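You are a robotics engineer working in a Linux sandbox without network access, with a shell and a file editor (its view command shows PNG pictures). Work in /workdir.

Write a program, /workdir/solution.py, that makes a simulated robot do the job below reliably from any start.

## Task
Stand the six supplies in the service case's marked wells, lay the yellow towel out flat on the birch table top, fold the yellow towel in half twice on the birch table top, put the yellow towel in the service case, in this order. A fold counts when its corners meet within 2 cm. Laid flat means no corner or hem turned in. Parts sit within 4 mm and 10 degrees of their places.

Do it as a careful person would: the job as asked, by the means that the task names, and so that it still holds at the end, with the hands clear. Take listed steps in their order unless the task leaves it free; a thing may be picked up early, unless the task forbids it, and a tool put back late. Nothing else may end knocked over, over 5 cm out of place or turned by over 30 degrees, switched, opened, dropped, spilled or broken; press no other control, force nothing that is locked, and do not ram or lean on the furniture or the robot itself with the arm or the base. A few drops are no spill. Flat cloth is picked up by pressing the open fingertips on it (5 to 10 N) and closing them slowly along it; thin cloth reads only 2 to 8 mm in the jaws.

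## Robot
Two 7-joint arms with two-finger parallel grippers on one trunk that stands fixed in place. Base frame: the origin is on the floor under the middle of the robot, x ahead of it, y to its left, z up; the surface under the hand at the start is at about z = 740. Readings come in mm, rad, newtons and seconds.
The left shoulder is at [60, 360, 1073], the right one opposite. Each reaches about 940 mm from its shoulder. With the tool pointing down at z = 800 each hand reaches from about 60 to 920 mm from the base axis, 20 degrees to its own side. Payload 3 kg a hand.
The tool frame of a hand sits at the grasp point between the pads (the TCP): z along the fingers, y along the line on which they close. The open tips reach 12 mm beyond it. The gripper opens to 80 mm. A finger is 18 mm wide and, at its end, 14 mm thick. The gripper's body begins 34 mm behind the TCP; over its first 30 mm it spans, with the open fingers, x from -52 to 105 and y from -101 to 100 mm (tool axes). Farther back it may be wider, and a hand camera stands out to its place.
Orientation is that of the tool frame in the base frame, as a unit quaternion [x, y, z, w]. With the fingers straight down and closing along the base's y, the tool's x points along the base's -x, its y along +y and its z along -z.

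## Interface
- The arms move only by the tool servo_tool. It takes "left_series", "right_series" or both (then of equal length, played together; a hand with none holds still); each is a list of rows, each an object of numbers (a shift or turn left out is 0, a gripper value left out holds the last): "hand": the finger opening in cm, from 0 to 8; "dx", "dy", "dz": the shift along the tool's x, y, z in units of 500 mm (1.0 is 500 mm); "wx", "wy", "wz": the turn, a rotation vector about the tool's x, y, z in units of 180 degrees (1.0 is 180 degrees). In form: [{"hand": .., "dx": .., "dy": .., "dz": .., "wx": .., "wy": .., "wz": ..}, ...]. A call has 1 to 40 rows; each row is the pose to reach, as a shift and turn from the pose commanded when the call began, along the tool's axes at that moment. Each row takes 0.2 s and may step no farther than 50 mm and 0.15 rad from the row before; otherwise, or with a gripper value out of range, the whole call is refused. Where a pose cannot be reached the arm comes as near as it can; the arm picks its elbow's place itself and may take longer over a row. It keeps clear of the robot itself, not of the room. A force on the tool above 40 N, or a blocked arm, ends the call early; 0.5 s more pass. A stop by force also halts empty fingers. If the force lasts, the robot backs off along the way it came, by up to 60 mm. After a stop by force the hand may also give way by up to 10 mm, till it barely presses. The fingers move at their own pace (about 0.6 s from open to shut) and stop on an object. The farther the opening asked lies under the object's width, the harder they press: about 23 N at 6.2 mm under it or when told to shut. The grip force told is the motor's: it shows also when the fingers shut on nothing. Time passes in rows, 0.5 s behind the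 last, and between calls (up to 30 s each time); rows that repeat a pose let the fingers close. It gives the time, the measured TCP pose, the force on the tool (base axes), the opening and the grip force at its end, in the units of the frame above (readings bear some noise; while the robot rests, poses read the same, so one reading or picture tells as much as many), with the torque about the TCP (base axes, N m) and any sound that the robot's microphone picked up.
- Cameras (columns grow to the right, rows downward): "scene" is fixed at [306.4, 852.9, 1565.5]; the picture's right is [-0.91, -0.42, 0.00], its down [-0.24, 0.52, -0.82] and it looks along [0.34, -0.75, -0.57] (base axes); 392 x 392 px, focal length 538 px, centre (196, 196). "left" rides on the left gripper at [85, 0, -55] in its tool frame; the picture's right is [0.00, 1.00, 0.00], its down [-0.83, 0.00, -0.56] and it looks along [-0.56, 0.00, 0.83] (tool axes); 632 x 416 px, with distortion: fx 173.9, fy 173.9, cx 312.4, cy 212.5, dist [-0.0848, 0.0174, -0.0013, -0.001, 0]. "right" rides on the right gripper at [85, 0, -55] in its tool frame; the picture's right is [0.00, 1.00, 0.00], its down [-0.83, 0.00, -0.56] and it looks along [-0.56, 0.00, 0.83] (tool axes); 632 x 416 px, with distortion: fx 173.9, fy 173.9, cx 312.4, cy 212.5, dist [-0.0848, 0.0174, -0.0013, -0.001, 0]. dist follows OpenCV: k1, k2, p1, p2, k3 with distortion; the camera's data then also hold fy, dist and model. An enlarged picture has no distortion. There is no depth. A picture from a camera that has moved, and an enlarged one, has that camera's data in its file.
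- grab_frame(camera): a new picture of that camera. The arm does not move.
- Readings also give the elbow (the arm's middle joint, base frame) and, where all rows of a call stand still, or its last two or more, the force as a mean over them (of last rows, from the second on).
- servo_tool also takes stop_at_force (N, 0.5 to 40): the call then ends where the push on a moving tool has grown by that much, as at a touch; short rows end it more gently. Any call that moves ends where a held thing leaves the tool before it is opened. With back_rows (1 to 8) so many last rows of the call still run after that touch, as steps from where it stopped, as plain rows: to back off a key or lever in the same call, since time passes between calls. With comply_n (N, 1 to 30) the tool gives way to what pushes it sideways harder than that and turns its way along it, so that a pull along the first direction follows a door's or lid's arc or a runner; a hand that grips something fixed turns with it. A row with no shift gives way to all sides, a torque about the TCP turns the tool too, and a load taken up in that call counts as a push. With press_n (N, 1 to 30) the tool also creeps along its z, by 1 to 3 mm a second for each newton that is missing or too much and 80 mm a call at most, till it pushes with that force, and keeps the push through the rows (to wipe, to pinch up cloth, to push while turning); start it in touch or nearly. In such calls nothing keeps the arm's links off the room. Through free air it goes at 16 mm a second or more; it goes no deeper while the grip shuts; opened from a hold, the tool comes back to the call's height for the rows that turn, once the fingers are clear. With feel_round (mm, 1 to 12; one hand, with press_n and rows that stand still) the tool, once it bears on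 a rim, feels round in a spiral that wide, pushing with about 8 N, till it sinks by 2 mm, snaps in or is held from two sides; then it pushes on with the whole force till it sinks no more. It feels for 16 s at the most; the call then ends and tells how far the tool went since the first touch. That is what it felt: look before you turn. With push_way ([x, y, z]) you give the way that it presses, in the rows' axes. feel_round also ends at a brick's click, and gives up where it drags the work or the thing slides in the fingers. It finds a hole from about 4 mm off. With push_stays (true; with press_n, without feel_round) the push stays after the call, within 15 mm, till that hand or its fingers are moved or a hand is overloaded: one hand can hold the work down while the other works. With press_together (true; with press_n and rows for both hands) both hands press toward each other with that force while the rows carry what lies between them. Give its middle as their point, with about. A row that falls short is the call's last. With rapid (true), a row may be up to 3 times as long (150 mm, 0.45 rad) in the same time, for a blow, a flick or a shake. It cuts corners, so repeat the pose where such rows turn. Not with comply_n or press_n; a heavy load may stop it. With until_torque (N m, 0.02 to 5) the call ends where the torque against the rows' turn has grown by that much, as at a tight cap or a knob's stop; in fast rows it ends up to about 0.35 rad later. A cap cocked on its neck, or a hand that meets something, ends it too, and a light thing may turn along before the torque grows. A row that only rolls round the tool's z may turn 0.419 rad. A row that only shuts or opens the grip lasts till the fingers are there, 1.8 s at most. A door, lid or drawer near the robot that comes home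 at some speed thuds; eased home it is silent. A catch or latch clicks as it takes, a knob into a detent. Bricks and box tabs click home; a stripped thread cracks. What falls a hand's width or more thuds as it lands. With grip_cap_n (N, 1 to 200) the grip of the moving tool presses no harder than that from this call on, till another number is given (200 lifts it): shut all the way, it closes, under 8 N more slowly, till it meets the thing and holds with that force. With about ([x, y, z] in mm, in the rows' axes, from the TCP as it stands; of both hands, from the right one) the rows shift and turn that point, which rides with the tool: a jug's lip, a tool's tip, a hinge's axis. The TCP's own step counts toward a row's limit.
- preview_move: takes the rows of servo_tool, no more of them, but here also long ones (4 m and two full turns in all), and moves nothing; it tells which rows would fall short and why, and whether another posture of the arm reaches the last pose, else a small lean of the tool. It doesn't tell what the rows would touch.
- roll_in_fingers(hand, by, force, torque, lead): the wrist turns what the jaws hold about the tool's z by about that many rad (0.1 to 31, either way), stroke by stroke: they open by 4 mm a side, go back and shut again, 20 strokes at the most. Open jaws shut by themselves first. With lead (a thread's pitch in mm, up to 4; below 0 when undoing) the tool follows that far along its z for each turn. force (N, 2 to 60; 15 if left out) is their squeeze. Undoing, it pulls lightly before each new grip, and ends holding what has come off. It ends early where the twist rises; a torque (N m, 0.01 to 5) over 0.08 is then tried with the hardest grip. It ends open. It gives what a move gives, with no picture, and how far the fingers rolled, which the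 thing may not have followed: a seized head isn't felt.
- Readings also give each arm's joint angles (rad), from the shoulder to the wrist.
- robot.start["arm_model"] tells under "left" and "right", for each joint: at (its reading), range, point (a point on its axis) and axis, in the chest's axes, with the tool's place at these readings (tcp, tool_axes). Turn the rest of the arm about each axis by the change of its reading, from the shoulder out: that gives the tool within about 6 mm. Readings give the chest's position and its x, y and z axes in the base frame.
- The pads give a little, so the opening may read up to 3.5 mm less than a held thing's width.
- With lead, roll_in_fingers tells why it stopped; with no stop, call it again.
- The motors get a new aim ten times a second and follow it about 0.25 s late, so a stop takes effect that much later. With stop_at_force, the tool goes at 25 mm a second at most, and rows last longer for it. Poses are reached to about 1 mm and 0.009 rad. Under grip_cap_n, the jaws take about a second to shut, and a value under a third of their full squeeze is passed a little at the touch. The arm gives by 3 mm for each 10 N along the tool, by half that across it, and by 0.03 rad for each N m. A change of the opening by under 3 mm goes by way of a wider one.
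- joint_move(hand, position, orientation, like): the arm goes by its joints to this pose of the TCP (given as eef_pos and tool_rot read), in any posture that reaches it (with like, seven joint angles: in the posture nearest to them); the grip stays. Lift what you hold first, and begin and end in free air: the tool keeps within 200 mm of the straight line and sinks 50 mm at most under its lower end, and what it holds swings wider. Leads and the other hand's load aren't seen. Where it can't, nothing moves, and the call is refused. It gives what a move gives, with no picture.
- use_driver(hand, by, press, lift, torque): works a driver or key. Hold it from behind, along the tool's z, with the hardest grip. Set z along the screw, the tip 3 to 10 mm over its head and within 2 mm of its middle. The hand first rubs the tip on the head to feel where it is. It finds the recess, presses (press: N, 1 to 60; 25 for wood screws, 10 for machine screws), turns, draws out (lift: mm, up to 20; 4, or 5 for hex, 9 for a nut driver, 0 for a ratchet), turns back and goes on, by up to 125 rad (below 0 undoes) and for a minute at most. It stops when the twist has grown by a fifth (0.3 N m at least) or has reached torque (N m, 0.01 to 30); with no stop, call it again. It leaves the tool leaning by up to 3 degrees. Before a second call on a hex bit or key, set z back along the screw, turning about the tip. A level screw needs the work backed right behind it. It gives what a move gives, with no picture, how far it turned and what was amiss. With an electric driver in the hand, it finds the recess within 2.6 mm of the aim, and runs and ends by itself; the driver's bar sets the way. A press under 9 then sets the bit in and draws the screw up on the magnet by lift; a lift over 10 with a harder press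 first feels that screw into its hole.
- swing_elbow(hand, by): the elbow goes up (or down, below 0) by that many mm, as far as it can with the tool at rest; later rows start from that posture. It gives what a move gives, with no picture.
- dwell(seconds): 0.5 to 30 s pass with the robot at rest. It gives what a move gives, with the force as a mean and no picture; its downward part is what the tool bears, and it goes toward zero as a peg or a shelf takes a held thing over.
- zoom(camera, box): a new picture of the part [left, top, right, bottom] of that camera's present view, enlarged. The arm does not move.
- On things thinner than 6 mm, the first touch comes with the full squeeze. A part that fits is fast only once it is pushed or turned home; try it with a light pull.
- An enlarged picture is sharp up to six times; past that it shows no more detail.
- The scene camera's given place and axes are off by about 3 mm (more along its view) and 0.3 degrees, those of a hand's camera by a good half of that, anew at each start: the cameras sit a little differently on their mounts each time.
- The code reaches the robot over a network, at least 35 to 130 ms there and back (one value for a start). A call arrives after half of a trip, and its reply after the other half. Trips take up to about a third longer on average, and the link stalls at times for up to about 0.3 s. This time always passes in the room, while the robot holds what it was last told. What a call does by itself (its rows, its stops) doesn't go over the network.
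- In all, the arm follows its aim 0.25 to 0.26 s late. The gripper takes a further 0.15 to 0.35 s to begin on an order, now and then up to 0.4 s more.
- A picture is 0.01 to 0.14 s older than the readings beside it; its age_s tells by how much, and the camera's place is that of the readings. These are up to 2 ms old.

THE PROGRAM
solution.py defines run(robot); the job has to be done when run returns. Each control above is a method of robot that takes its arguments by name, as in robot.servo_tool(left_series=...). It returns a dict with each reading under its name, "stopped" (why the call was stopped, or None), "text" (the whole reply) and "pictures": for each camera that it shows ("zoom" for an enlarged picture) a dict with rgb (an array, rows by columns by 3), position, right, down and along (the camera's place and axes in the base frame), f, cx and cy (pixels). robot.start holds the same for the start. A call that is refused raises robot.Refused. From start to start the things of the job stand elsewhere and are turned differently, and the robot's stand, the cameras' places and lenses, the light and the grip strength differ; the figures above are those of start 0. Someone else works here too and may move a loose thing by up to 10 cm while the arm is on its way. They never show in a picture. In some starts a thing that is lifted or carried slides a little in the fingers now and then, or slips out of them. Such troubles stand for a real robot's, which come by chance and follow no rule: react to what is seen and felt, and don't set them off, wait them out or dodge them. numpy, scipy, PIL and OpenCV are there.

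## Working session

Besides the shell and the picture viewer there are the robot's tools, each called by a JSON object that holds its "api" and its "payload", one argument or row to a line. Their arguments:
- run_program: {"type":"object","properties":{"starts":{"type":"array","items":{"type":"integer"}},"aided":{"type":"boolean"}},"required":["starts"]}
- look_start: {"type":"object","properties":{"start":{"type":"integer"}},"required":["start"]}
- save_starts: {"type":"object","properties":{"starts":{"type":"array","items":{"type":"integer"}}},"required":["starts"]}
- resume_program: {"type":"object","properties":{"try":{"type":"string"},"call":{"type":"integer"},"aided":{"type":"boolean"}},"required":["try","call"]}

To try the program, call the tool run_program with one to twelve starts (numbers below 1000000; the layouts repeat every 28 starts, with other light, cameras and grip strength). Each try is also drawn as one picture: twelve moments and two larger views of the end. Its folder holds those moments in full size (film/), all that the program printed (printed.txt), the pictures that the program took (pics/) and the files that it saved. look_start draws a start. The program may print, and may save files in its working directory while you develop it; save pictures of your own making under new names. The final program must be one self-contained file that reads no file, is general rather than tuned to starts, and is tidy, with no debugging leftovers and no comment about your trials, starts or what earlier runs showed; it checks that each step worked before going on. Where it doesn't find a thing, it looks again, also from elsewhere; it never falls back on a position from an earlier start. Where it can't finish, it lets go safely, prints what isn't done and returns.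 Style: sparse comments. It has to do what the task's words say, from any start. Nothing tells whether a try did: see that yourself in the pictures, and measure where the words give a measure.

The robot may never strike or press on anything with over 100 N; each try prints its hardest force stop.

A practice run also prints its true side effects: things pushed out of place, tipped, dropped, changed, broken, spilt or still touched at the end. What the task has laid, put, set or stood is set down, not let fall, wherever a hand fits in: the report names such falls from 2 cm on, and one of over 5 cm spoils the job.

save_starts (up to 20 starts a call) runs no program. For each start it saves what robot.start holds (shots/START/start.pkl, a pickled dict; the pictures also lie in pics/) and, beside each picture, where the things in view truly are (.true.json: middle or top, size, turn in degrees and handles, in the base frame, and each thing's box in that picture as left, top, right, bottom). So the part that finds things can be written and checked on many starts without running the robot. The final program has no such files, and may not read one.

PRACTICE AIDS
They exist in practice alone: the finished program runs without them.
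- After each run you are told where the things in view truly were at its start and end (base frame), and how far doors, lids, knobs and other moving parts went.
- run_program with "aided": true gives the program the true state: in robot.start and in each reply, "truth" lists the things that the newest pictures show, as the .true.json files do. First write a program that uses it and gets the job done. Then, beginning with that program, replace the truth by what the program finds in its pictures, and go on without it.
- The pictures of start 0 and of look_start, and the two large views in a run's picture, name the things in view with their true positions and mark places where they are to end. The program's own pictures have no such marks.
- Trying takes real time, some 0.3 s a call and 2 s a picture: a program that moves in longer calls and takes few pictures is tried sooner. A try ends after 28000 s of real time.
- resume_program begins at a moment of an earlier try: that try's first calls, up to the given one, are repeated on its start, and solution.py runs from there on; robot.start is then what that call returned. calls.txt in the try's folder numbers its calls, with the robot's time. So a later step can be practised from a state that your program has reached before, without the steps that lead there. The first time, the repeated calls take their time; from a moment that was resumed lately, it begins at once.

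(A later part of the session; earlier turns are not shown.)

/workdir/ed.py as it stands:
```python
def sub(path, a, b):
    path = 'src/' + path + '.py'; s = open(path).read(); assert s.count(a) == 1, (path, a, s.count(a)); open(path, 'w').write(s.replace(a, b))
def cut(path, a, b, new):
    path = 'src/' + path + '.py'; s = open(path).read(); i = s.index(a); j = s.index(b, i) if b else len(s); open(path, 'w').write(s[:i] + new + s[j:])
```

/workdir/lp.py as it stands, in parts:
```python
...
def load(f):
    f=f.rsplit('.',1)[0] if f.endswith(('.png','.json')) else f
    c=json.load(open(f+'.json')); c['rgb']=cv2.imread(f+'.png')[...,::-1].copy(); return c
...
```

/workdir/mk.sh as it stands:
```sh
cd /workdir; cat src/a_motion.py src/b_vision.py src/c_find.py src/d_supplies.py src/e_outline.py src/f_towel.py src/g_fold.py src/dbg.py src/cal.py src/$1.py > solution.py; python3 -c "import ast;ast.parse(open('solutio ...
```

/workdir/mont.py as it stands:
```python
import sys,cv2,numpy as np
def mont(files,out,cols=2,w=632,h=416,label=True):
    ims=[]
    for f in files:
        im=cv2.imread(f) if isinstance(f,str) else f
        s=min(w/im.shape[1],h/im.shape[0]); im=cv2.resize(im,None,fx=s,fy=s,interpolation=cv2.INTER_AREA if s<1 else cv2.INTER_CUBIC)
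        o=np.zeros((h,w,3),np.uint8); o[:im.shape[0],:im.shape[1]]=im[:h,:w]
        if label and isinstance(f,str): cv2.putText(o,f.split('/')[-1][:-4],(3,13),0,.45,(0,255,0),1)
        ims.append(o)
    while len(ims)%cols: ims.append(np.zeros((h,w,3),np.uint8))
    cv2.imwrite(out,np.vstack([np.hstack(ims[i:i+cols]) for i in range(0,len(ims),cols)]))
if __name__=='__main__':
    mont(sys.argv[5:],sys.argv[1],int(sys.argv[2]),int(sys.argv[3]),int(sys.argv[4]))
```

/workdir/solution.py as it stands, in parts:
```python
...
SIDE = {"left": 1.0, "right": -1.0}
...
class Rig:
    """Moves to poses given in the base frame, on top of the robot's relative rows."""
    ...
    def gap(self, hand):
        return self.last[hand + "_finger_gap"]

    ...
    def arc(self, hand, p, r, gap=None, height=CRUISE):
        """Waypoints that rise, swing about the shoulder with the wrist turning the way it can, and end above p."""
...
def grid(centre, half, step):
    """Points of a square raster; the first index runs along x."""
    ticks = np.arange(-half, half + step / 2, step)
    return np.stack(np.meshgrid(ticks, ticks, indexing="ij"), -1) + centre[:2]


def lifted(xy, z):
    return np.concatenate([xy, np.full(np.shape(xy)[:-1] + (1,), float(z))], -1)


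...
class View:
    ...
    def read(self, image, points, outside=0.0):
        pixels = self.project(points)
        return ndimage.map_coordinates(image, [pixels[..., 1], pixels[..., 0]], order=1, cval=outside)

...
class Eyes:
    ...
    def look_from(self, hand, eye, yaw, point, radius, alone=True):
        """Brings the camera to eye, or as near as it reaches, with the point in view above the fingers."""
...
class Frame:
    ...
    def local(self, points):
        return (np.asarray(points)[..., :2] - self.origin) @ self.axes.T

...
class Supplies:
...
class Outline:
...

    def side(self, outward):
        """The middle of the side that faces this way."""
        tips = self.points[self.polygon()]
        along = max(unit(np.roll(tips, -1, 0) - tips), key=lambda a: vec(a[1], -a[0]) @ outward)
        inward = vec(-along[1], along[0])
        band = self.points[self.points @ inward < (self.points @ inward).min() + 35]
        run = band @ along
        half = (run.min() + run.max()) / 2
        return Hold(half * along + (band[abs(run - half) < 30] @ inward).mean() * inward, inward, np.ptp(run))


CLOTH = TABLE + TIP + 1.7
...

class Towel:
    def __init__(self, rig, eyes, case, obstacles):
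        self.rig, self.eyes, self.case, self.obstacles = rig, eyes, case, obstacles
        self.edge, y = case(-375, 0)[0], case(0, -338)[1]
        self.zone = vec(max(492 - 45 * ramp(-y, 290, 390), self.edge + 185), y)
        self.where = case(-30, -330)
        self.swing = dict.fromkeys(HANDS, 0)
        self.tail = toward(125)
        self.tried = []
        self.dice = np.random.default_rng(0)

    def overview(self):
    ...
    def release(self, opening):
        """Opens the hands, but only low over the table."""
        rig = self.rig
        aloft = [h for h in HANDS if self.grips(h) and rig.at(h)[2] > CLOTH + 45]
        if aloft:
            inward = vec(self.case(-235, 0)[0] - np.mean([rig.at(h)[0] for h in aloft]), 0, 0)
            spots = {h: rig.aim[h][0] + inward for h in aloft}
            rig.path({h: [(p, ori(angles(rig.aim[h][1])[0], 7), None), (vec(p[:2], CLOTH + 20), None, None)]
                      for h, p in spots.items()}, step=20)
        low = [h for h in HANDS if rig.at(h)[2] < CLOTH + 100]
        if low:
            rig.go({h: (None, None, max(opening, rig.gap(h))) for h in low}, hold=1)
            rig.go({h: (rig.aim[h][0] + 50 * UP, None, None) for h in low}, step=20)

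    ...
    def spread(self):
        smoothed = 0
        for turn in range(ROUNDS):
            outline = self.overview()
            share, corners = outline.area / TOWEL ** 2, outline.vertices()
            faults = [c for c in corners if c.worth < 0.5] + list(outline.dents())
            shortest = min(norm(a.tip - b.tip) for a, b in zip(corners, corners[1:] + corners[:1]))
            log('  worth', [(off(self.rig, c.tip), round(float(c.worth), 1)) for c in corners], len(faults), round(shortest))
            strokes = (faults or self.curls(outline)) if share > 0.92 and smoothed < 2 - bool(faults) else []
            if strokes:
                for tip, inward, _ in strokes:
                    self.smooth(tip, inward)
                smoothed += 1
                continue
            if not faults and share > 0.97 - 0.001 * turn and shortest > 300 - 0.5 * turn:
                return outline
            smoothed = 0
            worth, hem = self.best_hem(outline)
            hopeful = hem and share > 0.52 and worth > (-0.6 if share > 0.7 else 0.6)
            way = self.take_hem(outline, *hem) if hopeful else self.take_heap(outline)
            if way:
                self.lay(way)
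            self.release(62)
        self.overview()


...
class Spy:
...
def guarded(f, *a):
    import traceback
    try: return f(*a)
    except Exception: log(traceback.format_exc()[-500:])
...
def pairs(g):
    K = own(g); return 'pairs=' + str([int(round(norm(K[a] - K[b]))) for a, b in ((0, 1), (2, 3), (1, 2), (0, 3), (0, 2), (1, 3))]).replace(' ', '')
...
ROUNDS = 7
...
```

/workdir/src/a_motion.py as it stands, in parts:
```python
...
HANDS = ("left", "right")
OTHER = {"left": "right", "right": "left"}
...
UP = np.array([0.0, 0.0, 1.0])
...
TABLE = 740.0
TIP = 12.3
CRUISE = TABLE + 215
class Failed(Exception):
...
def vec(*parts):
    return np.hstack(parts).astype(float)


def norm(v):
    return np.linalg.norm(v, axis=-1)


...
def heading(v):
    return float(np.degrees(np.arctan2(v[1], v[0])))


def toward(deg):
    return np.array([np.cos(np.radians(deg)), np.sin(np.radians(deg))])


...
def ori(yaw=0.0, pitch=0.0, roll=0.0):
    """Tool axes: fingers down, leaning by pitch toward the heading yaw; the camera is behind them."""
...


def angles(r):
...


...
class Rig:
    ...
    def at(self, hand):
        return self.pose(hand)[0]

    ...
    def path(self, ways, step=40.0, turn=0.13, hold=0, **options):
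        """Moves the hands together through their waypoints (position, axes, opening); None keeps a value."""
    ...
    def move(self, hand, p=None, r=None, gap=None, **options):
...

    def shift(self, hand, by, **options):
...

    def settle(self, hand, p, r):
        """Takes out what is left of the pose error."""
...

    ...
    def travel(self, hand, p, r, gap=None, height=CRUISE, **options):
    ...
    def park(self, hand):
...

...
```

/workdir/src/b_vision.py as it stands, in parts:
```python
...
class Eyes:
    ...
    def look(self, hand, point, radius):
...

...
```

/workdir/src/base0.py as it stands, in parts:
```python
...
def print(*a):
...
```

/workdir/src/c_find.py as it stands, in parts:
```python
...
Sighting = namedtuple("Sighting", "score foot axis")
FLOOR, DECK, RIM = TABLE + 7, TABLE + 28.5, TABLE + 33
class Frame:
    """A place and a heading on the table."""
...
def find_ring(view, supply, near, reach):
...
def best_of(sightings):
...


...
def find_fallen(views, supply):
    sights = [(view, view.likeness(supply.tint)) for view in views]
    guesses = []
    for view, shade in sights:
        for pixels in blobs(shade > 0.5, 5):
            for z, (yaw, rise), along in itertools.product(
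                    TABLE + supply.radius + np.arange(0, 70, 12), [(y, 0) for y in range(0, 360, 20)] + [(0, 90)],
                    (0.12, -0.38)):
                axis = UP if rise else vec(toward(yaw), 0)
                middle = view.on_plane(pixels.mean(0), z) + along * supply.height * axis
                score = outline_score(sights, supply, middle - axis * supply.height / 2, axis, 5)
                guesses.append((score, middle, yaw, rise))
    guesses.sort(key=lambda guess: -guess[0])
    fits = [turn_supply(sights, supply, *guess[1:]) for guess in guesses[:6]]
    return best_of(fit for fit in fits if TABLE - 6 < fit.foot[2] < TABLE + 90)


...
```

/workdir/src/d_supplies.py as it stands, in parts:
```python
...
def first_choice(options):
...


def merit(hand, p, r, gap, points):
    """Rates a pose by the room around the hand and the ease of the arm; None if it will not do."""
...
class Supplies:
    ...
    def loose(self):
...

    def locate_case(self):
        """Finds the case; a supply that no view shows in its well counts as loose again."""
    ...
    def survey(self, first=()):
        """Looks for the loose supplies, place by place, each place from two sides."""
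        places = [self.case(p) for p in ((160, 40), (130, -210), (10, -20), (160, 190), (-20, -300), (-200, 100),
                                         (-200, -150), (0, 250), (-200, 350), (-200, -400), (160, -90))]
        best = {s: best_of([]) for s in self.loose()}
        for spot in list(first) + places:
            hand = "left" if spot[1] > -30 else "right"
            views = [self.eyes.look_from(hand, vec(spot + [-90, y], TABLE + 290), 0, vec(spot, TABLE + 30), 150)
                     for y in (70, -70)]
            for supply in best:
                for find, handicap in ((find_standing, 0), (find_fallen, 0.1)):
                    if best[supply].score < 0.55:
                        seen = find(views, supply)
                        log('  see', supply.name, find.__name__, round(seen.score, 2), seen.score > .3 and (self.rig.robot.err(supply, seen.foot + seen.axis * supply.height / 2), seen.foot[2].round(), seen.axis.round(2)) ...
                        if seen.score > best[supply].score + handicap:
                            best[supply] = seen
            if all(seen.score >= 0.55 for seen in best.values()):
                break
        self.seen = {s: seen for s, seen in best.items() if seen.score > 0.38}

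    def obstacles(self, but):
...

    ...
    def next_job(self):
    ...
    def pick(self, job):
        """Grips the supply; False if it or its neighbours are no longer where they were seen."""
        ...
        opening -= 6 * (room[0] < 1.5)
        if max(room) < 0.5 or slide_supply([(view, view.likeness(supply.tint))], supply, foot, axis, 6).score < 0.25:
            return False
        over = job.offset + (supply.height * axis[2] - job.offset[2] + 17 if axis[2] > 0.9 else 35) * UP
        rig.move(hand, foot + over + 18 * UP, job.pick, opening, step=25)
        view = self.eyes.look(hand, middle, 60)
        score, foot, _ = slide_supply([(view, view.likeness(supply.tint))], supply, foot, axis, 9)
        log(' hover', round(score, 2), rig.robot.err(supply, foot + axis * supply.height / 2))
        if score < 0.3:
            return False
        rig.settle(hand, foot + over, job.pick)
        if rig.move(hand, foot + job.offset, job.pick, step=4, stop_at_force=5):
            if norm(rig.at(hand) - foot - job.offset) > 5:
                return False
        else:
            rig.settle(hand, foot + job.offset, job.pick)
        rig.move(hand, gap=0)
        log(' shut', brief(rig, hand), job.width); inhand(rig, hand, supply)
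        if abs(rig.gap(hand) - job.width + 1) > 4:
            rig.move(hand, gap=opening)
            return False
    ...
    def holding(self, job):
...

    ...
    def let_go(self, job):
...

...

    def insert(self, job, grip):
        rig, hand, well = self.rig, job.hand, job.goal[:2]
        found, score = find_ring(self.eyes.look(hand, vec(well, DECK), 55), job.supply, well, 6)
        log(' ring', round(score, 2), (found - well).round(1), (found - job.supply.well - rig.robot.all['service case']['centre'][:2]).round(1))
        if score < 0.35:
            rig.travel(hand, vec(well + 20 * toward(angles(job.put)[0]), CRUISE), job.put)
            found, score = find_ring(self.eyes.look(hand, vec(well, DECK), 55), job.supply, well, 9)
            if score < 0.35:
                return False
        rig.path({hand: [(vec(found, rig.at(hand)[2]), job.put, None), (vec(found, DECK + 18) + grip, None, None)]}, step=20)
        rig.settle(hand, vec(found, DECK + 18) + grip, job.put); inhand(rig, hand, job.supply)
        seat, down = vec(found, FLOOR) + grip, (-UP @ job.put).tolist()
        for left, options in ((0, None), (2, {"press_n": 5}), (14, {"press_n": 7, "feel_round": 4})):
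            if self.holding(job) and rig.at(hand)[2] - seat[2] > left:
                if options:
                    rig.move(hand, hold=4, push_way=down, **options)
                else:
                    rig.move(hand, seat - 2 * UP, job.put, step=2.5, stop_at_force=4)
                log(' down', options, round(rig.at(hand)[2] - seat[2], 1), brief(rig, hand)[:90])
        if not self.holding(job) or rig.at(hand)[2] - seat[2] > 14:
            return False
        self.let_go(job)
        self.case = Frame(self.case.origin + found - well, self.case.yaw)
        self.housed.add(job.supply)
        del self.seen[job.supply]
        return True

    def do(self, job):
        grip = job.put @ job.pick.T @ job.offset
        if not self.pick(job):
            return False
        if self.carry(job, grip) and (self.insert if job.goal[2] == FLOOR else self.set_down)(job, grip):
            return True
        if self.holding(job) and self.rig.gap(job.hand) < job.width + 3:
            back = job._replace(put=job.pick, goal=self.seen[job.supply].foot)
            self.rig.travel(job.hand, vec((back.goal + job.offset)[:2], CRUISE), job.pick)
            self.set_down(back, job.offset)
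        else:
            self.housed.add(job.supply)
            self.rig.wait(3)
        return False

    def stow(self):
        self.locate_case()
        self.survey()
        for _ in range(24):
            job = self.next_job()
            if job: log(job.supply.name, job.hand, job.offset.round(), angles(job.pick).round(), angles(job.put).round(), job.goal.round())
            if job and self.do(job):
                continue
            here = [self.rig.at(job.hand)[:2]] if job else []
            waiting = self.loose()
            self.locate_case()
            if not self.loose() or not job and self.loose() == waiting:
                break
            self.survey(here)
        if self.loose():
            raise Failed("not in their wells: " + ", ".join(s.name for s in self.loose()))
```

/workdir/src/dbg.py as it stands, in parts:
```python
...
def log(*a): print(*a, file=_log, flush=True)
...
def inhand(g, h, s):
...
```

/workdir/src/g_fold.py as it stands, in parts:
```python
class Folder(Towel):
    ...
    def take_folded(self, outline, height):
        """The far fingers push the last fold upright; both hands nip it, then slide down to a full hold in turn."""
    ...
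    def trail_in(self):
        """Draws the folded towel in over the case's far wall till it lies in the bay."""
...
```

```bash
cd /workdir && cat > /tmp/p.py <<'EOF'
from ed import *
sub('d_supplies', '''                    if best[supply].score < 0.55:
                        seen = find(views, supply)
''', '''                    if best[supply].score < 0.47:
                        seen = find(views, supply)
''')
sub('d_supplies', 'if all(seen.score >= 0.55 for seen in best.values()):', 'if all(seen.score >= 0.47 for seen in best.values()):')
sub('c_find', '''    return best_of(fit for fit in fits if TABLE - 6 < fit.foot[2] < TABLE + 90)
''', '''    score, foot, axis = best_of(fit for fit in fits if TABLE - 6 < fit.foot[2] < TABLE + 90)
    if score and axis[2] > 0.9:
        foot, axis = foot + (axis - UP) * supply.height / 2, UP
    return Sighting(score, foot, axis)
''')
sub('d_supplies', '''        if score < 0.3:
            return False
        rig.settle(hand, foot + over, job.pick)
''', '''        if score < 0.3:
            return False
        foot = foot + vec(0.6 * job.pick[:2, 0], 0)
        rig.settle(hand, foot + over, job.pick)
''')
cut('d_supplies', '    def insert(self, job, grip):', '    def do(self, job):', '''    def sink(self, job, seat):
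        """Lowers the supply; where it meets the edge of its well, a light push lets it slide in."""
        rig, hand, before = self.rig, job.hand, np.inf
        rig.move(hand, seat - 2 * UP, job.put, step=2.5, stop_at_force=4)
        log(' down', round(rig.at(hand)[2] - seat[2], 1))
        while self.holding(job) and 2 < rig.at(hand)[2] - seat[2] < before - 0.7:
            before = rig.at(hand)[2] - seat[2]
            rig.move(hand, hold=4, press_n=5, push_way=(-UP @ job.put).tolist())
            log(' down', round(rig.at(hand)[2] - seat[2], 1))
        return rig.at(hand)[2] - seat[2] < 13

    def insert(self, job, grip):
        rig, hand, well = self.rig, job.hand, job.goal[:2]
        found, score = find_ring(self.eyes.look(hand, vec(well, DECK), 55), job.supply, well, 6)
        log(' ring', round(score, 2), (found - well).round(1), (found - job.supply.well - rig.robot.all['service case']['centre'][:2]).round(1))
        if score < 0.35:
            rig.travel(hand, vec(well + 20 * toward(angles(job.put)[0]), CRUISE), job.put)
            found, score = find_ring(self.eyes.look(hand, vec(well, DECK), 55), job.supply, well, 9)
            if score < 0.35:
                return False
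        rig.path({hand: [(vec(found, rig.at(hand)[2]), job.put, None), (vec(found, DECK + 18) + grip, None, None)]}, step=20)
        around = Frame(found, angles(job.put)[0])
        for aside in ((0, 0), (1.3, 0), (-1.3, 0), (0, 1.3), (0, -1.3), (2.8, 0), (-2.8, 0)):
            rig.settle(hand, vec(around(aside), rig.at(hand)[2]), job.put)
            inhand(rig, hand, job.supply)
            seated = self.sink(job, vec(around(aside), FLOOR) + grip)
            if seated or not self.holding(job):
                break
            rig.shift(hand, 9 * UP, step=5)
        if not (seated and self.holding(job)):
            return False
        self.let_go(job)
        self.case = Frame(self.case.origin + (found - well) / 2, self.case.yaw)
        self.housed.add(job.supply)
        del self.seen[job.supply]
        return True

    def roll_free(self, supply):
        """Rolls a fallen supply under the closed fingertips, away from what hems it in."""
        rig, (_, foot, axis), points, options = self.rig, self.seen[supply], self.obstacles(supply), []
        middle = foot + 0.6 * supply.label * axis
        walls, top = points[points[:, 2] > middle[2], :2], middle + (supply.radius + TIP) * UP
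        away = max((vec(toward(heading(axis) + turn), 0) for turn in (90, -90)),
                   key=lambda way: norm(walls - (middle + 12 * way)[:2]).min() + 0.01 * norm(walls - (middle + 30 * way)[:2]).clip(0, 60).sum())
        for hand, turn, lean, back in itertools.product(HANDS, (0, 90, 180, -90), (0, 15, -15, -30), (10, 5, 0, -4, -8)):
            r, half = ori(heading(axis) + turn, lean * (turn % 180 == 0)), 9 if turn % 180 else 14
            stroke = [top - back * away, top + (back + 2 * half - 5) * away]
            rates = [merit(hand, p, r, 0, points) for p in stroke]
            if all(rates) and abs(back) < half - 3:
                options.append((min(rates) + 2 * (back + half), (hand, r, stroke)))
        if axis[2] > 0.9 or not options:
            return False
        hand, r, (start, end) = first_choice(options)[1]
        log('roll', supply.name, hand, start.round(), end.round(), angles(r).round())
        rig.park(OTHER[hand])
        rig.travel(hand, start + 20 * UP, r, 0)
        if rig.move(hand, start - 8 * UP, r, step=2, stop_at_force=3):
            rig.move(hand, hold=4, press_n=3, push_way=(-UP @ r).tolist())
            rig.shift(hand, end - start, step=3, hold=2)
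        rig.shift(hand, 40 * UP, step=10)
        return True

''')
cut('d_supplies', '    def stow(self):', None, '''    def stow(self):
        self.survey()
        for _ in range(30):
            job = self.next_job()
            if job: log(job.supply.name, job.hand, job.offset.round(), angles(job.pick).round(), angles(job.put).round(), job.goal.round())
            if job and self.do(job):
                continue
            changed = [self.rig.at(job.hand)[:2]] if job else [self.seen[s].foot[:2] for s in self.seen if self.roll_free(s)]
            waiting = self.loose()
            self.locate_case()
            if not self.loose() or not changed and self.loose() == waiting:
                break
            self.survey(changed)
        if self.loose():
            raise Failed("not in their wells: " + ", ".join(s.name for s in self.loose()))

''')
EOF
python3 /tmp/p.py 2>&1 || (cp /tmp/p.py p_.py && python3 p_.py); ls runs/081_start2/pics | head -20; ls runs/071*/pics | tail -5
```

```text
220_zoom.png
226_zoom.json
226_zoom.png
227_zoom.json
227_zoom.pngls: cannot access 'runs/081_start2/pics': No such file or directory
```

```bash
cd /workdir && ls -d runs/081* && python3 - <<'EOF'
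import glob,json
fs=[]
for d in sorted(glob.glob('runs/081*')):
    for f in sorted(glob.glob(d+'/pics/*_zoom.json')):
        j=json.load(open(f))
        if abs(j['position'][2]-1120)<3 and abs(abs(j['position'][1])-190)<5:
            fs.append(f[:-5]+'.png'); break
print(' '.join(fs))
import os
os.system('python3 mont.py v/a.png 3 400 300 '+' '.join(fs))
EOF
cat lp.py
```

```text
runs/081_start0
runs/081_start1
runs/081_start10
runs/081_start6
runs/081_start7
runs/081_start9
runs/081_start0/pics/025_zoom.png runs/081_start1/pics/025_zoom.png runs/081_start10/pics/022_zoom.png runs/081_start6/pics/022_zoom.png runs/081_start7/pics/025_zoom.png runs/081_start9/pics/025_zoom.png
import json,cv2,numpy as np
def load(f):
    f=f.rsplit('.',1)[0] if f.endswith(('.png','.json')) else f
    c=json.load(open(f+'.json')); c['rgb']=cv2.imread(f+'.png')[...,::-1].copy(); return c
def project(c,P):
    Q=(np.asarray(P,float)-c['position'])@np.array([c['right'],c['down'],c['along']]).T
    x,y=Q[...,0]/Q[...,2],Q[...,1]/Q[...,2]
    if c.get('dist') is not None:
        k1,k2,p1,p2,k3=c['dist']; r=x*x+y*y; k=1+r*(k1+r*(k2+r*k3))
        x,y=x*k+2*p1*x*y+p2*(r+2*x*x),y*k+p1*(r+2*y*y)+2*p2*x*y
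    return np.stack([x*c['f']+c['cx'],y*c.get('fy',c['f'])+c['cy']],-1)
```

View /workdir/v/a.png

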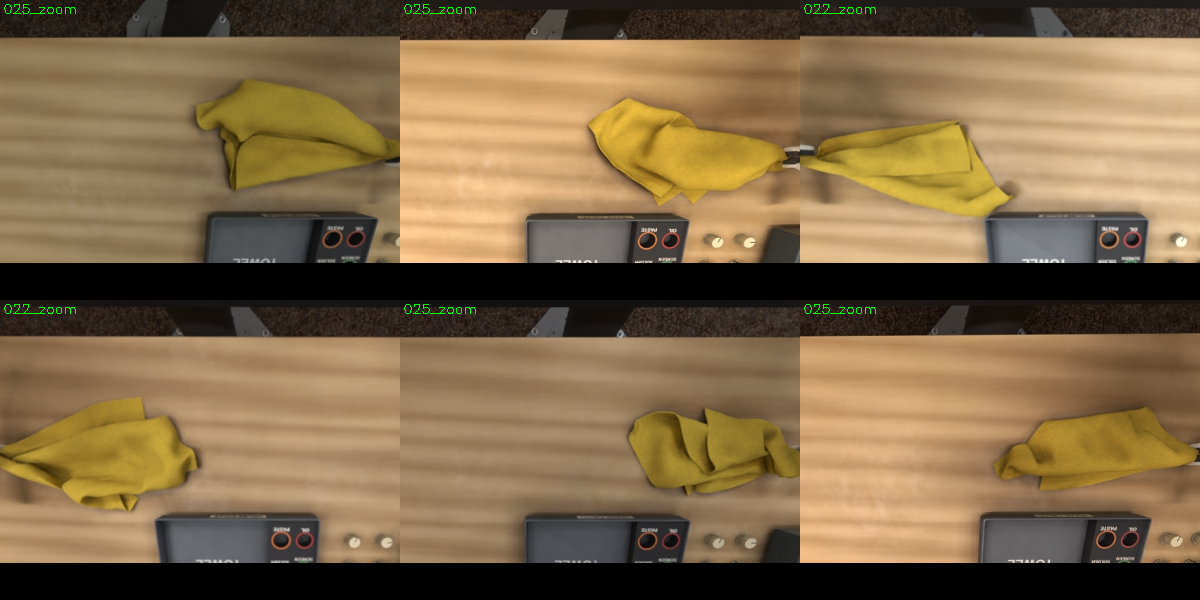

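```bash
cd /workdir && cat > p_.py <<'EOF'
from ed import *
sub('f_towel', '''class Towel:
''', '''def table_edge(eyes):
    """How far ahead the light table top begins."""
    view = eyes.look_from("right", vec(420, -100, TABLE + 380), 0, vec(300, -100, TABLE), 180)
    places = grid(vec(300, -100), 150, 2)
    light = np.median(view.read(np.float32(view.rgb[..., 0]), lifted(places, TABLE)), 1)
    return places[np.gradient(light).argmax(), 0, 0]


class Towel:
''')
sub('f_towel', 'self.edge, y = case(-375, 0)[0], case(0, -338)[1]', "self.edge, y = table_edge(eyes), case(0, -338)[1]\n        log('edge', self.edge, case(-375, 0)[0])")
sub('f_towel', 'self.case(-235, 0)[0] - np', 'self.edge + 140 - np')
sub('f_towel', 'for turn in range(ROUNDS):', 'for turn in range(16):')
sub('f_towel', '''            self.release(62)
        self.overview()
''', '''            self.release(62)
        raise Failed("the towel would not lie flat")
''')
sub('e_outline', '''    def side(self, outward):''', '''    def size(self):
        """Width and length of the smallest rectangle around it."""
        return np.sort(cv2.minAreaRect(np.float32(self.points))[1])

    def side(self, outward):''')
s = open('src/g_fold.py').read().rstrip('\n') + '''

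    def folded(self, outline, width, length):
        log(' folded?', outline.size().round(1), round(outline.area / outline.size().prod(), 3), pairs(self.rig))
        return (abs(outline.size() - [width, length]) < 30).all()

    def fold(self):
        """Spreads the towel and folds it twice; gives its outline, or None if a fold went wrong."""
        outline = self.spread()
        for step, opening, size in ((self.halve, 30, (156, 313)), (self.quarter, 24, (156, 156))):
            done = step(outline)
            self.release(opening)
            outline = self.overview()
            if not (self.folded(outline, *size) and done):
                return None
        return outline

    def pack(self, outline):
        for height in (36, 31, 26):
            held = self.take_folded(outline, height)
            if held:
                self.trail_in()
            self.release(14 if held else 40)
            outline = self.overview()
            if not self.folded(outline, 156, 156):
                break
            if held:
                return abs(self.case.local(outline.points) - [0, -43]).max() < 102
        return False

'''
open('src/g_fold.py', 'w').write(s)
open('src/h_main.py', 'w').write('''
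def calibrate(rig, eyes):
    waiting = HANDS
    for x, y in ((350, 200), (380, 130), (350, 330), (420, 450)):
        spots = {h: vec(x, y * SIDE[h], TABLE + 110) for h in waiting}
        rig.path({h: rig.arc(h, p, ori(0, -10), 80) + [(p, None, None)] for h, p in spots.items()})
        waiting = [h for h in waiting if not eyes.calibrate(h)]
        if not waiting:
            break


def clear_hands(rig):
    """Sets down what a hand still holds, then takes both hands out of the way."""
    for hand in HANDS:
        if rig.gap(hand) > 0.7 and rig.last[hand + "_grasp_force"] > 5:
            rig.move(hand, vec(rig.at(hand)[:2], CLOTH + 10), step=5, stop_at_force=4)
            rig.move(hand, gap=rig.gap(hand) + 12)
    for hand in HANDS:
        rig.park(hand)


def run(robot):
    rig = Rig(robot)
    eyes = Eyes(rig)
    undone = ["standing the supplies in their wells", "laying the towel flat, folding it twice and putting it in the case"]
    try:
        calibrate(rig, eyes)
        supplies = Supplies(rig, eyes)
        supplies.locate_case()
        supplies.stow()
        del undone[0]
        towel = Folder(rig, eyes, supplies.case, supplies.obstacles(None))
        for _ in range(2):
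            outline = towel.fold()
            if outline and towel.pack(outline):
                print("Done: the supplies stand in their wells and the folded towel lies in the case.")
                break
        else:
            raise Failed("the towel did not stay neatly folded")
    except (Failed, robot.Refused) as trouble:
        print(f"Not done: {'; '.join(undone)} ({trouble}).")
    clear_hands(rig)
''')
open('src/e20.py', 'w').write('''_run = run
def run(robot):
    robot = Spy(robot); guarded(_run, robot); log('END', robot.n)
''')
EOF
python3 p_.py; sed -i 's#src/g_fold.py#src/g_fold.py src/h_main.py#' mk.sh; sh mk.sh e20; python3 -m pyflakes solution.py 2>&1 | head
```

```text
python3.13: No module named pyflakes
```

{"api": "run_program", "payload": {
  "starts": [0,1,3,8,12,14],
  "aided": true
}}

```text
start 0: the program ran to its end; ended at 1687 s after 729 calls; force stops 0; side effects: none; picture: runs/083_start0/film.png
truly, at the start (base frame, mm): air duster can middle [828.0, 158.0, 789.0], turned -57.0 degrees; screen cleaner bottle middle [848.0, -76.0, 781.0], turned 119.0 degrees; foam swab tube middle [849.0, 237.0, 782.0], turned -38.0 degrees; thermal paste jar middle [776.0, -109.0, 763.0], turned -56.0 degrees; fan oil bottle middle [833.0, -10.0, 773.0], turned 117.0 degrees; solder coil tube middle [869.0, 47.0, 776.0], turned 113.0 degrees; yellow towel middle [671.0, -217.0, 762.0], its own corners [[778.0, -180.0, 751.0], [730.0, -235.0, 741.0], [642.0, -309.0, 751.0], [615.0, -114.0, 741.0]], 19% lying open; birch table top top [711.0, 15.0, 740.0], turned 90.0 degrees; service case top [671.0, 47.0, 747.0], turned 90.0 degrees; tube amplifier chassis middle [691.0, 565.0, 799.0], turned -90.0 degrees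; preamp tube middle [699.0, 777.0, 782.0], turned -10.0 degrees; blue t-shirt middle [556.0, -604.0, 781.0], its own corners (two of the hem, then the upper outer ends) [[420.0, -560.0, 742.0], [556.0, -586.0, 741.0], [470.0, -680.0, 743.0], [486.0, -525.0, 741.0]], the middle of its top edge [695.0, -612.0, 749.0], 13% lying open
truly, at the end (base frame, mm): air duster can middle [736.0, 208.0, 796.0], turned -56.0 degrees; screen cleaner bottle middle [674.0, 210.0, 788.0], turned 139.0 degrees; foam swab tube middle [736.0, 166.0, 789.0], turned 42.0 degrees; thermal paste jar middle [614.0, 167.0, 770.0], turned -36.0 degrees; fan oil bottle middle [613.0, 209.0, 780.0], turned 167.0 degrees; solder coil tube middle [674.0, 167.0, 783.0], turned -147.0 degrees; yellow towel middle [478.0, -238.0, 742.0], its own corners [[586.0, -87.0, 742.0], [642.0, -383.0, 752.0], [328.0, -402.0, 741.0], [324.0, -93.0, 757.0]], 96% lying open; birch table top top [711.0, 15.0, 740.0], turned 90.0 degrees; service case top [671.0, 47.0, 747.0], turned 90.0 degrees; blue t-shirt middle [556.0, -604.0, 781.0], its own corners (two of the hem, then the upper outer ends) [[420.0, -560.0, 742.0], [556.0, -586.0, 741.0], [470.0, -680.0, 743.0], [486.0, -525.0, 741.0]], the middle of its top edge [695.0, -612.0, 749.0], 13% lying open; tube amplifier chassis middle [691.0, 565.0, 799.0], turned -90.0 degrees; amplifier knob middle [621.0, 365.0, 749.0], turned -130.0 degrees; amplifier knob middle [621.0, 305.0, 749.0], turned -65.0 degrees; amplifier knob middle [677.0, 365.0, 749.0], turned -30.0 degrees
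Not done: laying the towel flat, folding it twice and putting it in the case (the towel would not lie flat).

start 1: the program ran to its end; ended at 1573 s after 677 calls; force stops 18, the hardest at 40 N; side effects: none; picture: runs/083_start1/film.png
truly, at the start (base frame, mm): air duster can middle [819.0, 12.0, 789.0], turned -53.0 degrees; screen cleaner bottle middle [790.0, -180.0, 781.0], turned 74.0 degrees; foam swab tube middle [765.0, 86.0, 782.0], turned -42.0 degrees; thermal paste jar middle [769.0, -75.0, 763.0], turned 136.0 degrees; fan oil bottle middle [810.0, -236.0, 773.0], turned -70.0 degrees; solder coil tube middle [829.0, -76.0, 776.0], turned -100.0 degrees; yellow towel middle [598.0, -334.0, 763.0], its own corners [[678.0, -277.0, 741.0], [652.0, -369.0, 741.0], [542.0, -382.0, 756.0], [547.0, -207.0, 741.0]], 22% lying open; birch table top top [661.0, -135.0, 740.0], turned 90.0 degrees; service case top [621.0, -103.0, 747.0], turned 90.0 degrees; service case middle [621.0, -60.0, 756.0], turned -90.0 degrees; amplifier knob middle [571.0, 155.0, 749.0], turned -65.0 degrees; amplifier knob middle [627.0, 155.0, 749.0], turned -110.0 degrees; fuse cap middle [683.0, 155.0, 753.0], turned -90.0 degrees; amplifier knob middle [571.0, 215.0, 749.0], turned -130.0 degrees; tube shield middle [739.0, 155.0, 771.0], turned -90.0 degrees; amplifier knob middle [627.0, 215.0, 749.0], turned -30.0 degrees
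truly, at the end (base frame, mm): air duster can middle [685.0, 59.0, 796.0], turned -83.0 degrees; screen cleaner bottle middle [623.0, 60.0, 788.0], turned 105.0 degrees; foam swab tube middle [685.0, 16.0, 789.0], turned -76.0 degrees; thermal paste jar middle [562.0, 17.0, 770.0], turned 169.0 degrees; fan oil bottle middle [564.0, 59.0, 780.0], turned -40.0 degrees; solder coil tube middle [623.0, 16.0, 783.0], turned -60.0 degrees; yellow towel middle [370.0, -50.0, 747.0], its own corners [[304.0, -184.0, 741.0], [298.0, -161.0, 752.0], [296.0, 61.0, 754.0], [314.0, 92.0, 741.0]], 41% lying open; birch table top top [661.0, -135.0, 740.0], turned 90.0 degrees; service case top [621.0, -103.0, 747.0], turned 90.0 degrees; blue t-shirt middle [506.0, -754.0, 781.0], its own corners (two of the hem, then the upper outer ends) [[370.0, -710.0, 742.0], [506.0, -736.0, 741.0], [420.0, -830.0, 743.0], [436.0, -675.0, 741.0]], the middle of its top edge [645.0, -762.0, 749.0], 13% lying open; cartridge fuse middle [595.0, 627.0, 760.0], turned 90.0 degrees; preamp tube middle [649.0, 627.0, 782.0], turned -10.0 degrees; pilot bulb middle [595.0, 733.0, 763.0], turned -90.0 degrees; power tube middle [703.0, 627.0, 796.0], turned -125.0 degrees; tube amplifier chassis middle [641.0, 415.0, 799.0], turned -90.0 degrees; preamp tube middle [649.0, 733.0, 782.0], turned -50.0 degrees
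Not done: laying the towel flat, folding it twice and putting it in the case (the towel did not stay neatly folded).

start 3: the program ran to its end; ended at 2016 s after 888 calls; force stops 20, the hardest at 40 N; side effects: none; picture: runs/083_start3/film.png
truly, at the start (base frame, mm): air duster can middle [809.0, 240.0, 789.0], turned -155.0 degrees; screen cleaner bottle middle [820.0, 2.0, 781.0], turned 170.0 degrees; foam swab tube middle [793.0, 318.0, 782.0], turned -17.0 degrees; thermal paste jar middle [778.0, 113.0, 763.0], turned -98.0 degrees; fan oil bottle middle [739.0, -26.0, 773.0], turned 1.0 degrees; solder coil tube middle [786.0, 182.0, 776.0], turned 40.0 degrees; yellow towel middle [585.0, -127.0, 759.0], its own corners [[707.0, -152.0, 744.0], [634.0, -182.0, 741.0], [528.0, -202.0, 742.0], [582.0, 13.0, 741.0]], 31% lying open; birch table top top [661.0, 115.0, 740.0], turned 90.0 degrees; service case top [621.0, 147.0, 747.0], turned 90.0 degrees; service case middle [621.0, 190.0, 756.0], turned -90.0 degrees; amplifier knob middle [571.0, 405.0, 749.0], turned -65.0 degrees; amplifier knob middle [627.0, 405.0, 749.0], turned -110.0 degrees; blue t-shirt middle [506.0, -504.0, 781.0], its own corners (two of the hem, then the upper outer ends) [[370.0, -460.0, 742.0], [506.0, -486.0, 741.0], [420.0, -580.0, 743.0], [436.0, -425.0, 741.0]], the middle of its top edge [645.0, -512.0, 749.0], 13% lying open; amplifier knob middle [571.0, 465.0, 749.0], turned -130.0 degrees; fuse cap middle [683.0, 405.0, 753.0], turned -90.0 degrees; amplifier knob middle [627.0, 465.0, 749.0], turned -30.0 degrees
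truly, at the end (base frame, mm): air duster can middle [686.0, 308.0, 796.0], turned -145.0 degrees; screen cleaner bottle middle [622.0, 309.0, 788.0], turned 160.0 degrees; foam swab tube middle [686.0, 265.0, 789.0], turned -59.0 degrees; thermal paste jar middle [563.0, 268.0, 770.0], turned -68.0 degrees; fan oil bottle middle [564.0, 310.0, 780.0], turned 12.0 degrees; solder coil tube middle [622.0, 267.0, 783.0], turned -10.0 degrees; yellow towel middle [498.0, -128.0, 742.0], its own corners [[347.0, -291.0, 741.0], [662.0, -275.0, 741.0], [639.0, 37.0, 747.0], [362.0, 11.0, 761.0]], 98% lying open; birch table top top [661.0, 115.0, 740.0], turned 90.0 degrees; service case top [621.0, 147.0, 747.0], turned 90.0 degrees; blue t-shirt middle [506.0, -504.0, 781.0], its own corners (two of the hem, then the upper outer ends) [[370.0, -460.0, 742.0], [506.0, -486.0, 741.0], [420.0, -580.0, 743.0], [436.0, -425.0, 741.0]], the middle of its top edge [645.0, -512.0, 749.0], 13% lying open; amplifier knob middle [571.0, 465.0, 749.0], turned -130.0 degrees; amplifier knob middle [571.0, 405.0, 749.0], turned -65.0 degrees; tube amplifier chassis middle [641.0, 665.0, 799.0], turned -90.0 degrees; amplifier knob middle [627.0, 465.0, 749.0], turned -30.0 degrees; amplifier knob middle [627.0, 405.0, 749.0], turned -110.0 degrees; amplifier knob middle [683.0, 465.0, 749.0], turned -80.0 degrees
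Not done: laying the towel flat, folding it twice and putting it in the case (the towel would not lie flat).

start 8: the program ran to its end; ended at 1525 s after 694 calls; force stops 2, the hardest at 40 N; side effects: none; picture: runs/083_start8/film.png
truly, at the start (base frame, mm): air duster can middle [810.0, 54.0, 789.0], turned 121.0 degrees; screen cleaner bottle middle [812.0, -43.0, 781.0], turned -49.0 degrees; foam swab tube middle [795.0, 178.0, 782.0], turned -23.0 degrees; thermal paste jar middle [771.0, -136.0, 763.0], turned 17.0 degrees; fan oil bottle middle [785.0, 131.0, 773.0], turned 80.0 degrees; solder coil tube middle [753.0, 70.0, 776.0], turned 121.0 degrees; yellow towel middle [586.0, -249.0, 760.0], its own corners [[697.0, -229.0, 744.0], [661.0, -278.0, 741.0], [558.0, -337.0, 741.0], [509.0, -128.0, 744.0]], 24% lying open; birch table top top [661.0, -35.0, 740.0], turned 90.0 degrees; service case top [621.0, -3.0, 747.0], turned 90.0 degrees; amplifier knob middle [571.0, 255.0, 749.0], turned -65.0 degrees; amplifier knob middle [627.0, 255.0, 749.0], turned -110.0 degrees; amplifier knob middle [571.0, 315.0, 749.0], turned -130.0 degrees; fuse cap middle [683.0, 255.0, 753.0], turned -90.0 degrees; amplifier knob middle [627.0, 315.0, 749.0], turned -30.0 degrees; tube shield middle [739.0, 255.0, 771.0], turned -90.0 degrees; amplifier knob middle [683.0, 315.0, 749.0], turned -80.0 degrees
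truly, at the end (base frame, mm): air duster can middle [686.0, 159.0, 796.0], turned 120.0 degrees; screen cleaner bottle middle [623.0, 159.0, 788.0], turned -29.0 degrees; foam swab tube middle [684.0, 116.0, 789.0], turned -43.0 degrees; thermal paste jar middle [562.0, 119.0, 770.0], turned -151.0 degrees; fan oil bottle middle [562.0, 159.0, 780.0], turned 86.0 degrees; solder coil tube middle [622.0, 117.0, 783.0], turned 95.0 degrees; yellow towel middle [627.0, -9.0, 751.0], its own corners [[700.0, -99.0, 750.0], [696.0, -65.0, 748.0], [704.0, -66.0, 749.0], [703.0, -99.0, 748.0]], 29% lying open; birch table top top [661.0, -35.0, 740.0], turned 90.0 degrees; service case top [621.0, -3.0, 747.0], turned 90.0 degrees; blue t-shirt middle [506.0, -654.0, 781.0], its own corners (two of the hem, then the upper outer ends) [[370.0, -610.0, 742.0], [506.0, -636.0, 741.0], [420.0, -730.0, 743.0], [436.0, -575.0, 741.0]], the middle of its top edge [645.0, -662.0, 749.0], 13% lying open; tube amplifier chassis middle [641.0, 515.0, 799.0], turned -90.0 degrees; cartridge fuse middle [595.0, 727.0, 760.0], turned 90.0 degrees; preamp tube middle [649.0, 727.0, 782.0], turned -10.0 degrees; amplifier knob middle [571.0, 315.0, 749.0], turned -130.0 degrees; power tube middle [703.0, 727.0, 796.0], turned -125.0 degrees; pilot bulb middle [595.0, 833.0, 763.0], turned -90.0 degrees
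Not done: laying the towel flat, folding it twice and putting it in the case (the towel did not stay neatly folded).

start 12: the program ran to its end; ended at 889 s after 421 calls; force stops 0; side effects: none; picture: runs/083_start12/film.png
truly, at the start (base frame, mm): air duster can middle [767.0, 188.0, 789.0], turned -103.0 degrees; screen cleaner bottle middle [771.0, 78.0, 781.0], turned 110.0 degrees; foam swab tube middle [794.0, 286.0, 782.0], turned -29.0 degrees; thermal paste jar middle [788.0, -18.0, 763.0], turned -153.0 degrees; fan oil bottle middle [825.0, 36.0, 773.0], turned 171.0 degrees; solder coil tube middle [828.0, 226.0, 776.0], turned -165.0 degrees; yellow towel middle [595.0, -134.0, 759.0], its own corners [[710.0, -110.0, 741.0], [666.0, -166.0, 741.0], [568.0, -229.0, 741.0], [523.0, -8.0, 741.0]], 32% lying open; birch table top top [661.0, 65.0, 740.0], turned 90.0 degrees; service case top [621.0, 97.0, 747.0], turned 90.0 degrees; amplifier knob middle [571.0, 355.0, 749.0], turned -65.0 degrees; service case middle [621.0, 140.0, 756.0], turned -90.0 degrees; amplifier knob middle [571.0, 415.0, 749.0], turned -130.0 degrees; amplifier knob middle [627.0, 355.0, 749.0], turned -110.0 degrees; amplifier knob middle [627.0, 415.0, 749.0], turned -30.0 degrees; fuse cap middle [683.0, 355.0, 753.0], turned -90.0 degrees; amplifier knob middle [683.0, 415.0, 749.0], turned -80.0 degrees
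truly, at the end (base frame, mm): air duster can middle [685.0, 259.0, 796.0], turned -103.0 degrees; screen cleaner bottle middle [622.0, 260.0, 788.0], turned 120.0 degrees; foam swab tube middle [684.0, 216.0, 789.0], turned -59.0 degrees; thermal paste jar middle [562.0, 218.0, 770.0], turned -93.0 degrees; fan oil bottle middle [563.0, 261.0, 780.0], turned 171.0 degrees; solder coil tube middle [624.0, 215.0, 783.0], turned -65.0 degrees; yellow towel middle [618.0, 90.0, 752.0], its own corners [[663.0, -1.0, 757.0], [699.0, 29.0, 751.0], [705.0, 28.0, 749.0], [705.0, 26.0, 748.0]], 28% lying open; birch table top top [661.0, 65.0, 740.0], turned 90.0 degrees; service case top [621.0, 97.0, 747.0], turned 90.0 degrees; blue t-shirt middle [506.0, -554.0, 781.0], its own corners (two of the hem, then the upper outer ends) [[370.0, -510.0, 742.0], [506.0, -536.0, 741.0], [420.0, -630.0, 743.0], [436.0, -475.0, 741.0]], the middle of its top edge [645.0, -562.0, 749.0], 13% lying open; tube amplifier chassis middle [641.0, 615.0, 799.0], turned -90.0 degrees; amplifier knob middle [571.0, 415.0, 749.0], turned -130.0 degrees; amplifier knob middle [571.0, 355.0, 749.0], turned -65.0 degrees; amplifier knob middle [627.0, 415.0, 749.0], turned -30.0 degrees; amplifier knob middle [627.0, 355.0, 749.0], turned -110.0 degrees; amplifier knob middle [683.0, 415.0, 749.0], turned -80.0 degrees
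Not done: laying the towel flat, folding it twice and putting it in the case (the towel lies out of reach).

start 14: the program ran to its end; ended at 1835 s after 791 calls; force stops 2, the hardest at 40 N; side effects: none; picture: runs/083_start14/film.png
truly, at the start (base frame, mm): air duster can middle [766.0, 233.0, 789.0], turned -118.0 degrees; screen cleaner bottle middle [812.0, 3.0, 781.0], turned 73.0 degrees; foam swab tube middle [786.0, 292.0, 782.0], turned -17.0 degrees; thermal paste jar middle [653.0, 50.0, 763.0], turned 178.0 degrees; fan oil bottle middle [819.0, 344.0, 773.0], turned 86.0 degrees; solder coil tube middle [821.0, 173.0, 776.0], turned -136.0 degrees; yellow towel middle [613.0, -76.0, 764.0], its own corners [[715.0, -77.0, 750.0], [656.0, -123.0, 741.0], [540.0, -120.0, 743.0], [599.0, 40.0, 741.0]], 20% lying open; birch table top top [661.0, 165.0, 740.0], turned 90.0 degrees; service case top [621.0, 197.0, 747.0], turned 90.0 degrees; blue t-shirt middle [506.0, -454.0, 781.0], its own corners (two of the hem, then the upper outer ends) [[370.0, -410.0, 742.0], [506.0, -436.0, 741.0], [420.0, -530.0, 743.0], [436.0, -375.0, 741.0]], the middle of its top edge [645.0, -462.0, 749.0], 13% lying open; tube amplifier chassis middle [641.0, 715.0, 799.0], turned -90.0 degrees; amplifier knob middle [571.0, 515.0, 749.0], turned -130.0 degrees
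truly, at the end (base frame, mm): air duster can middle [684.0, 359.0, 796.0], turned -108.0 degrees; screen cleaner bottle middle [623.0, 359.0, 788.0], turned 100.0 degrees; foam swab tube middle [686.0, 315.0, 789.0], turned -39.0 degrees; thermal paste jar middle [562.0, 319.0, 770.0], turned -141.0 degrees; solder coil tube middle [622.0, 317.0, 783.0], turned -36.0 degrees; yellow towel middle [514.0, -108.0, 742.0], its own corners [[663.0, 60.0, 741.0], [653.0, -242.0, 761.0], [375.0, -275.0, 741.0], [348.0, 36.0, 746.0]], 96% lying open; birch table top top [661.0, 165.0, 740.0], turned 90.0 degrees; service case top [621.0, 197.0, 747.0], turned 90.0 degrees; blue t-shirt middle [506.0, -454.0, 781.0], its own corners (two of the hem, then the upper outer ends) [[370.0, -410.0, 742.0], [506.0, -436.0, 741.0], [420.0, -530.0, 743.0], [436.0, -375.0, 741.0]], the middle of its top edge [645.0, -462.0, 749.0], 13% lying open; amplifier knob middle [571.0, 515.0, 749.0], turned -130.0 degrees; amplifier knob middle [571.0, 455.0, 749.0], turned -65.0 degrees; amplifier knob middle [627.0, 515.0, 749.0], turned -30.0 degrees; folded blue t-shirt middle [460.0, -824.0, 769.0], turned -89.0 degrees; amplifier knob middle [627.0, 455.0, 749.0], turned -110.0 degrees; tube amplifier chassis middle [641.0, 715.0, 799.0], turned -90.0 degrees; folded blue t-shirt middle [477.0, -819.0, 749.0], turned -91.0 degrees
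Not done: laying the towel flat, folding it twice and putting it in the case (the towel would not lie flat).
```

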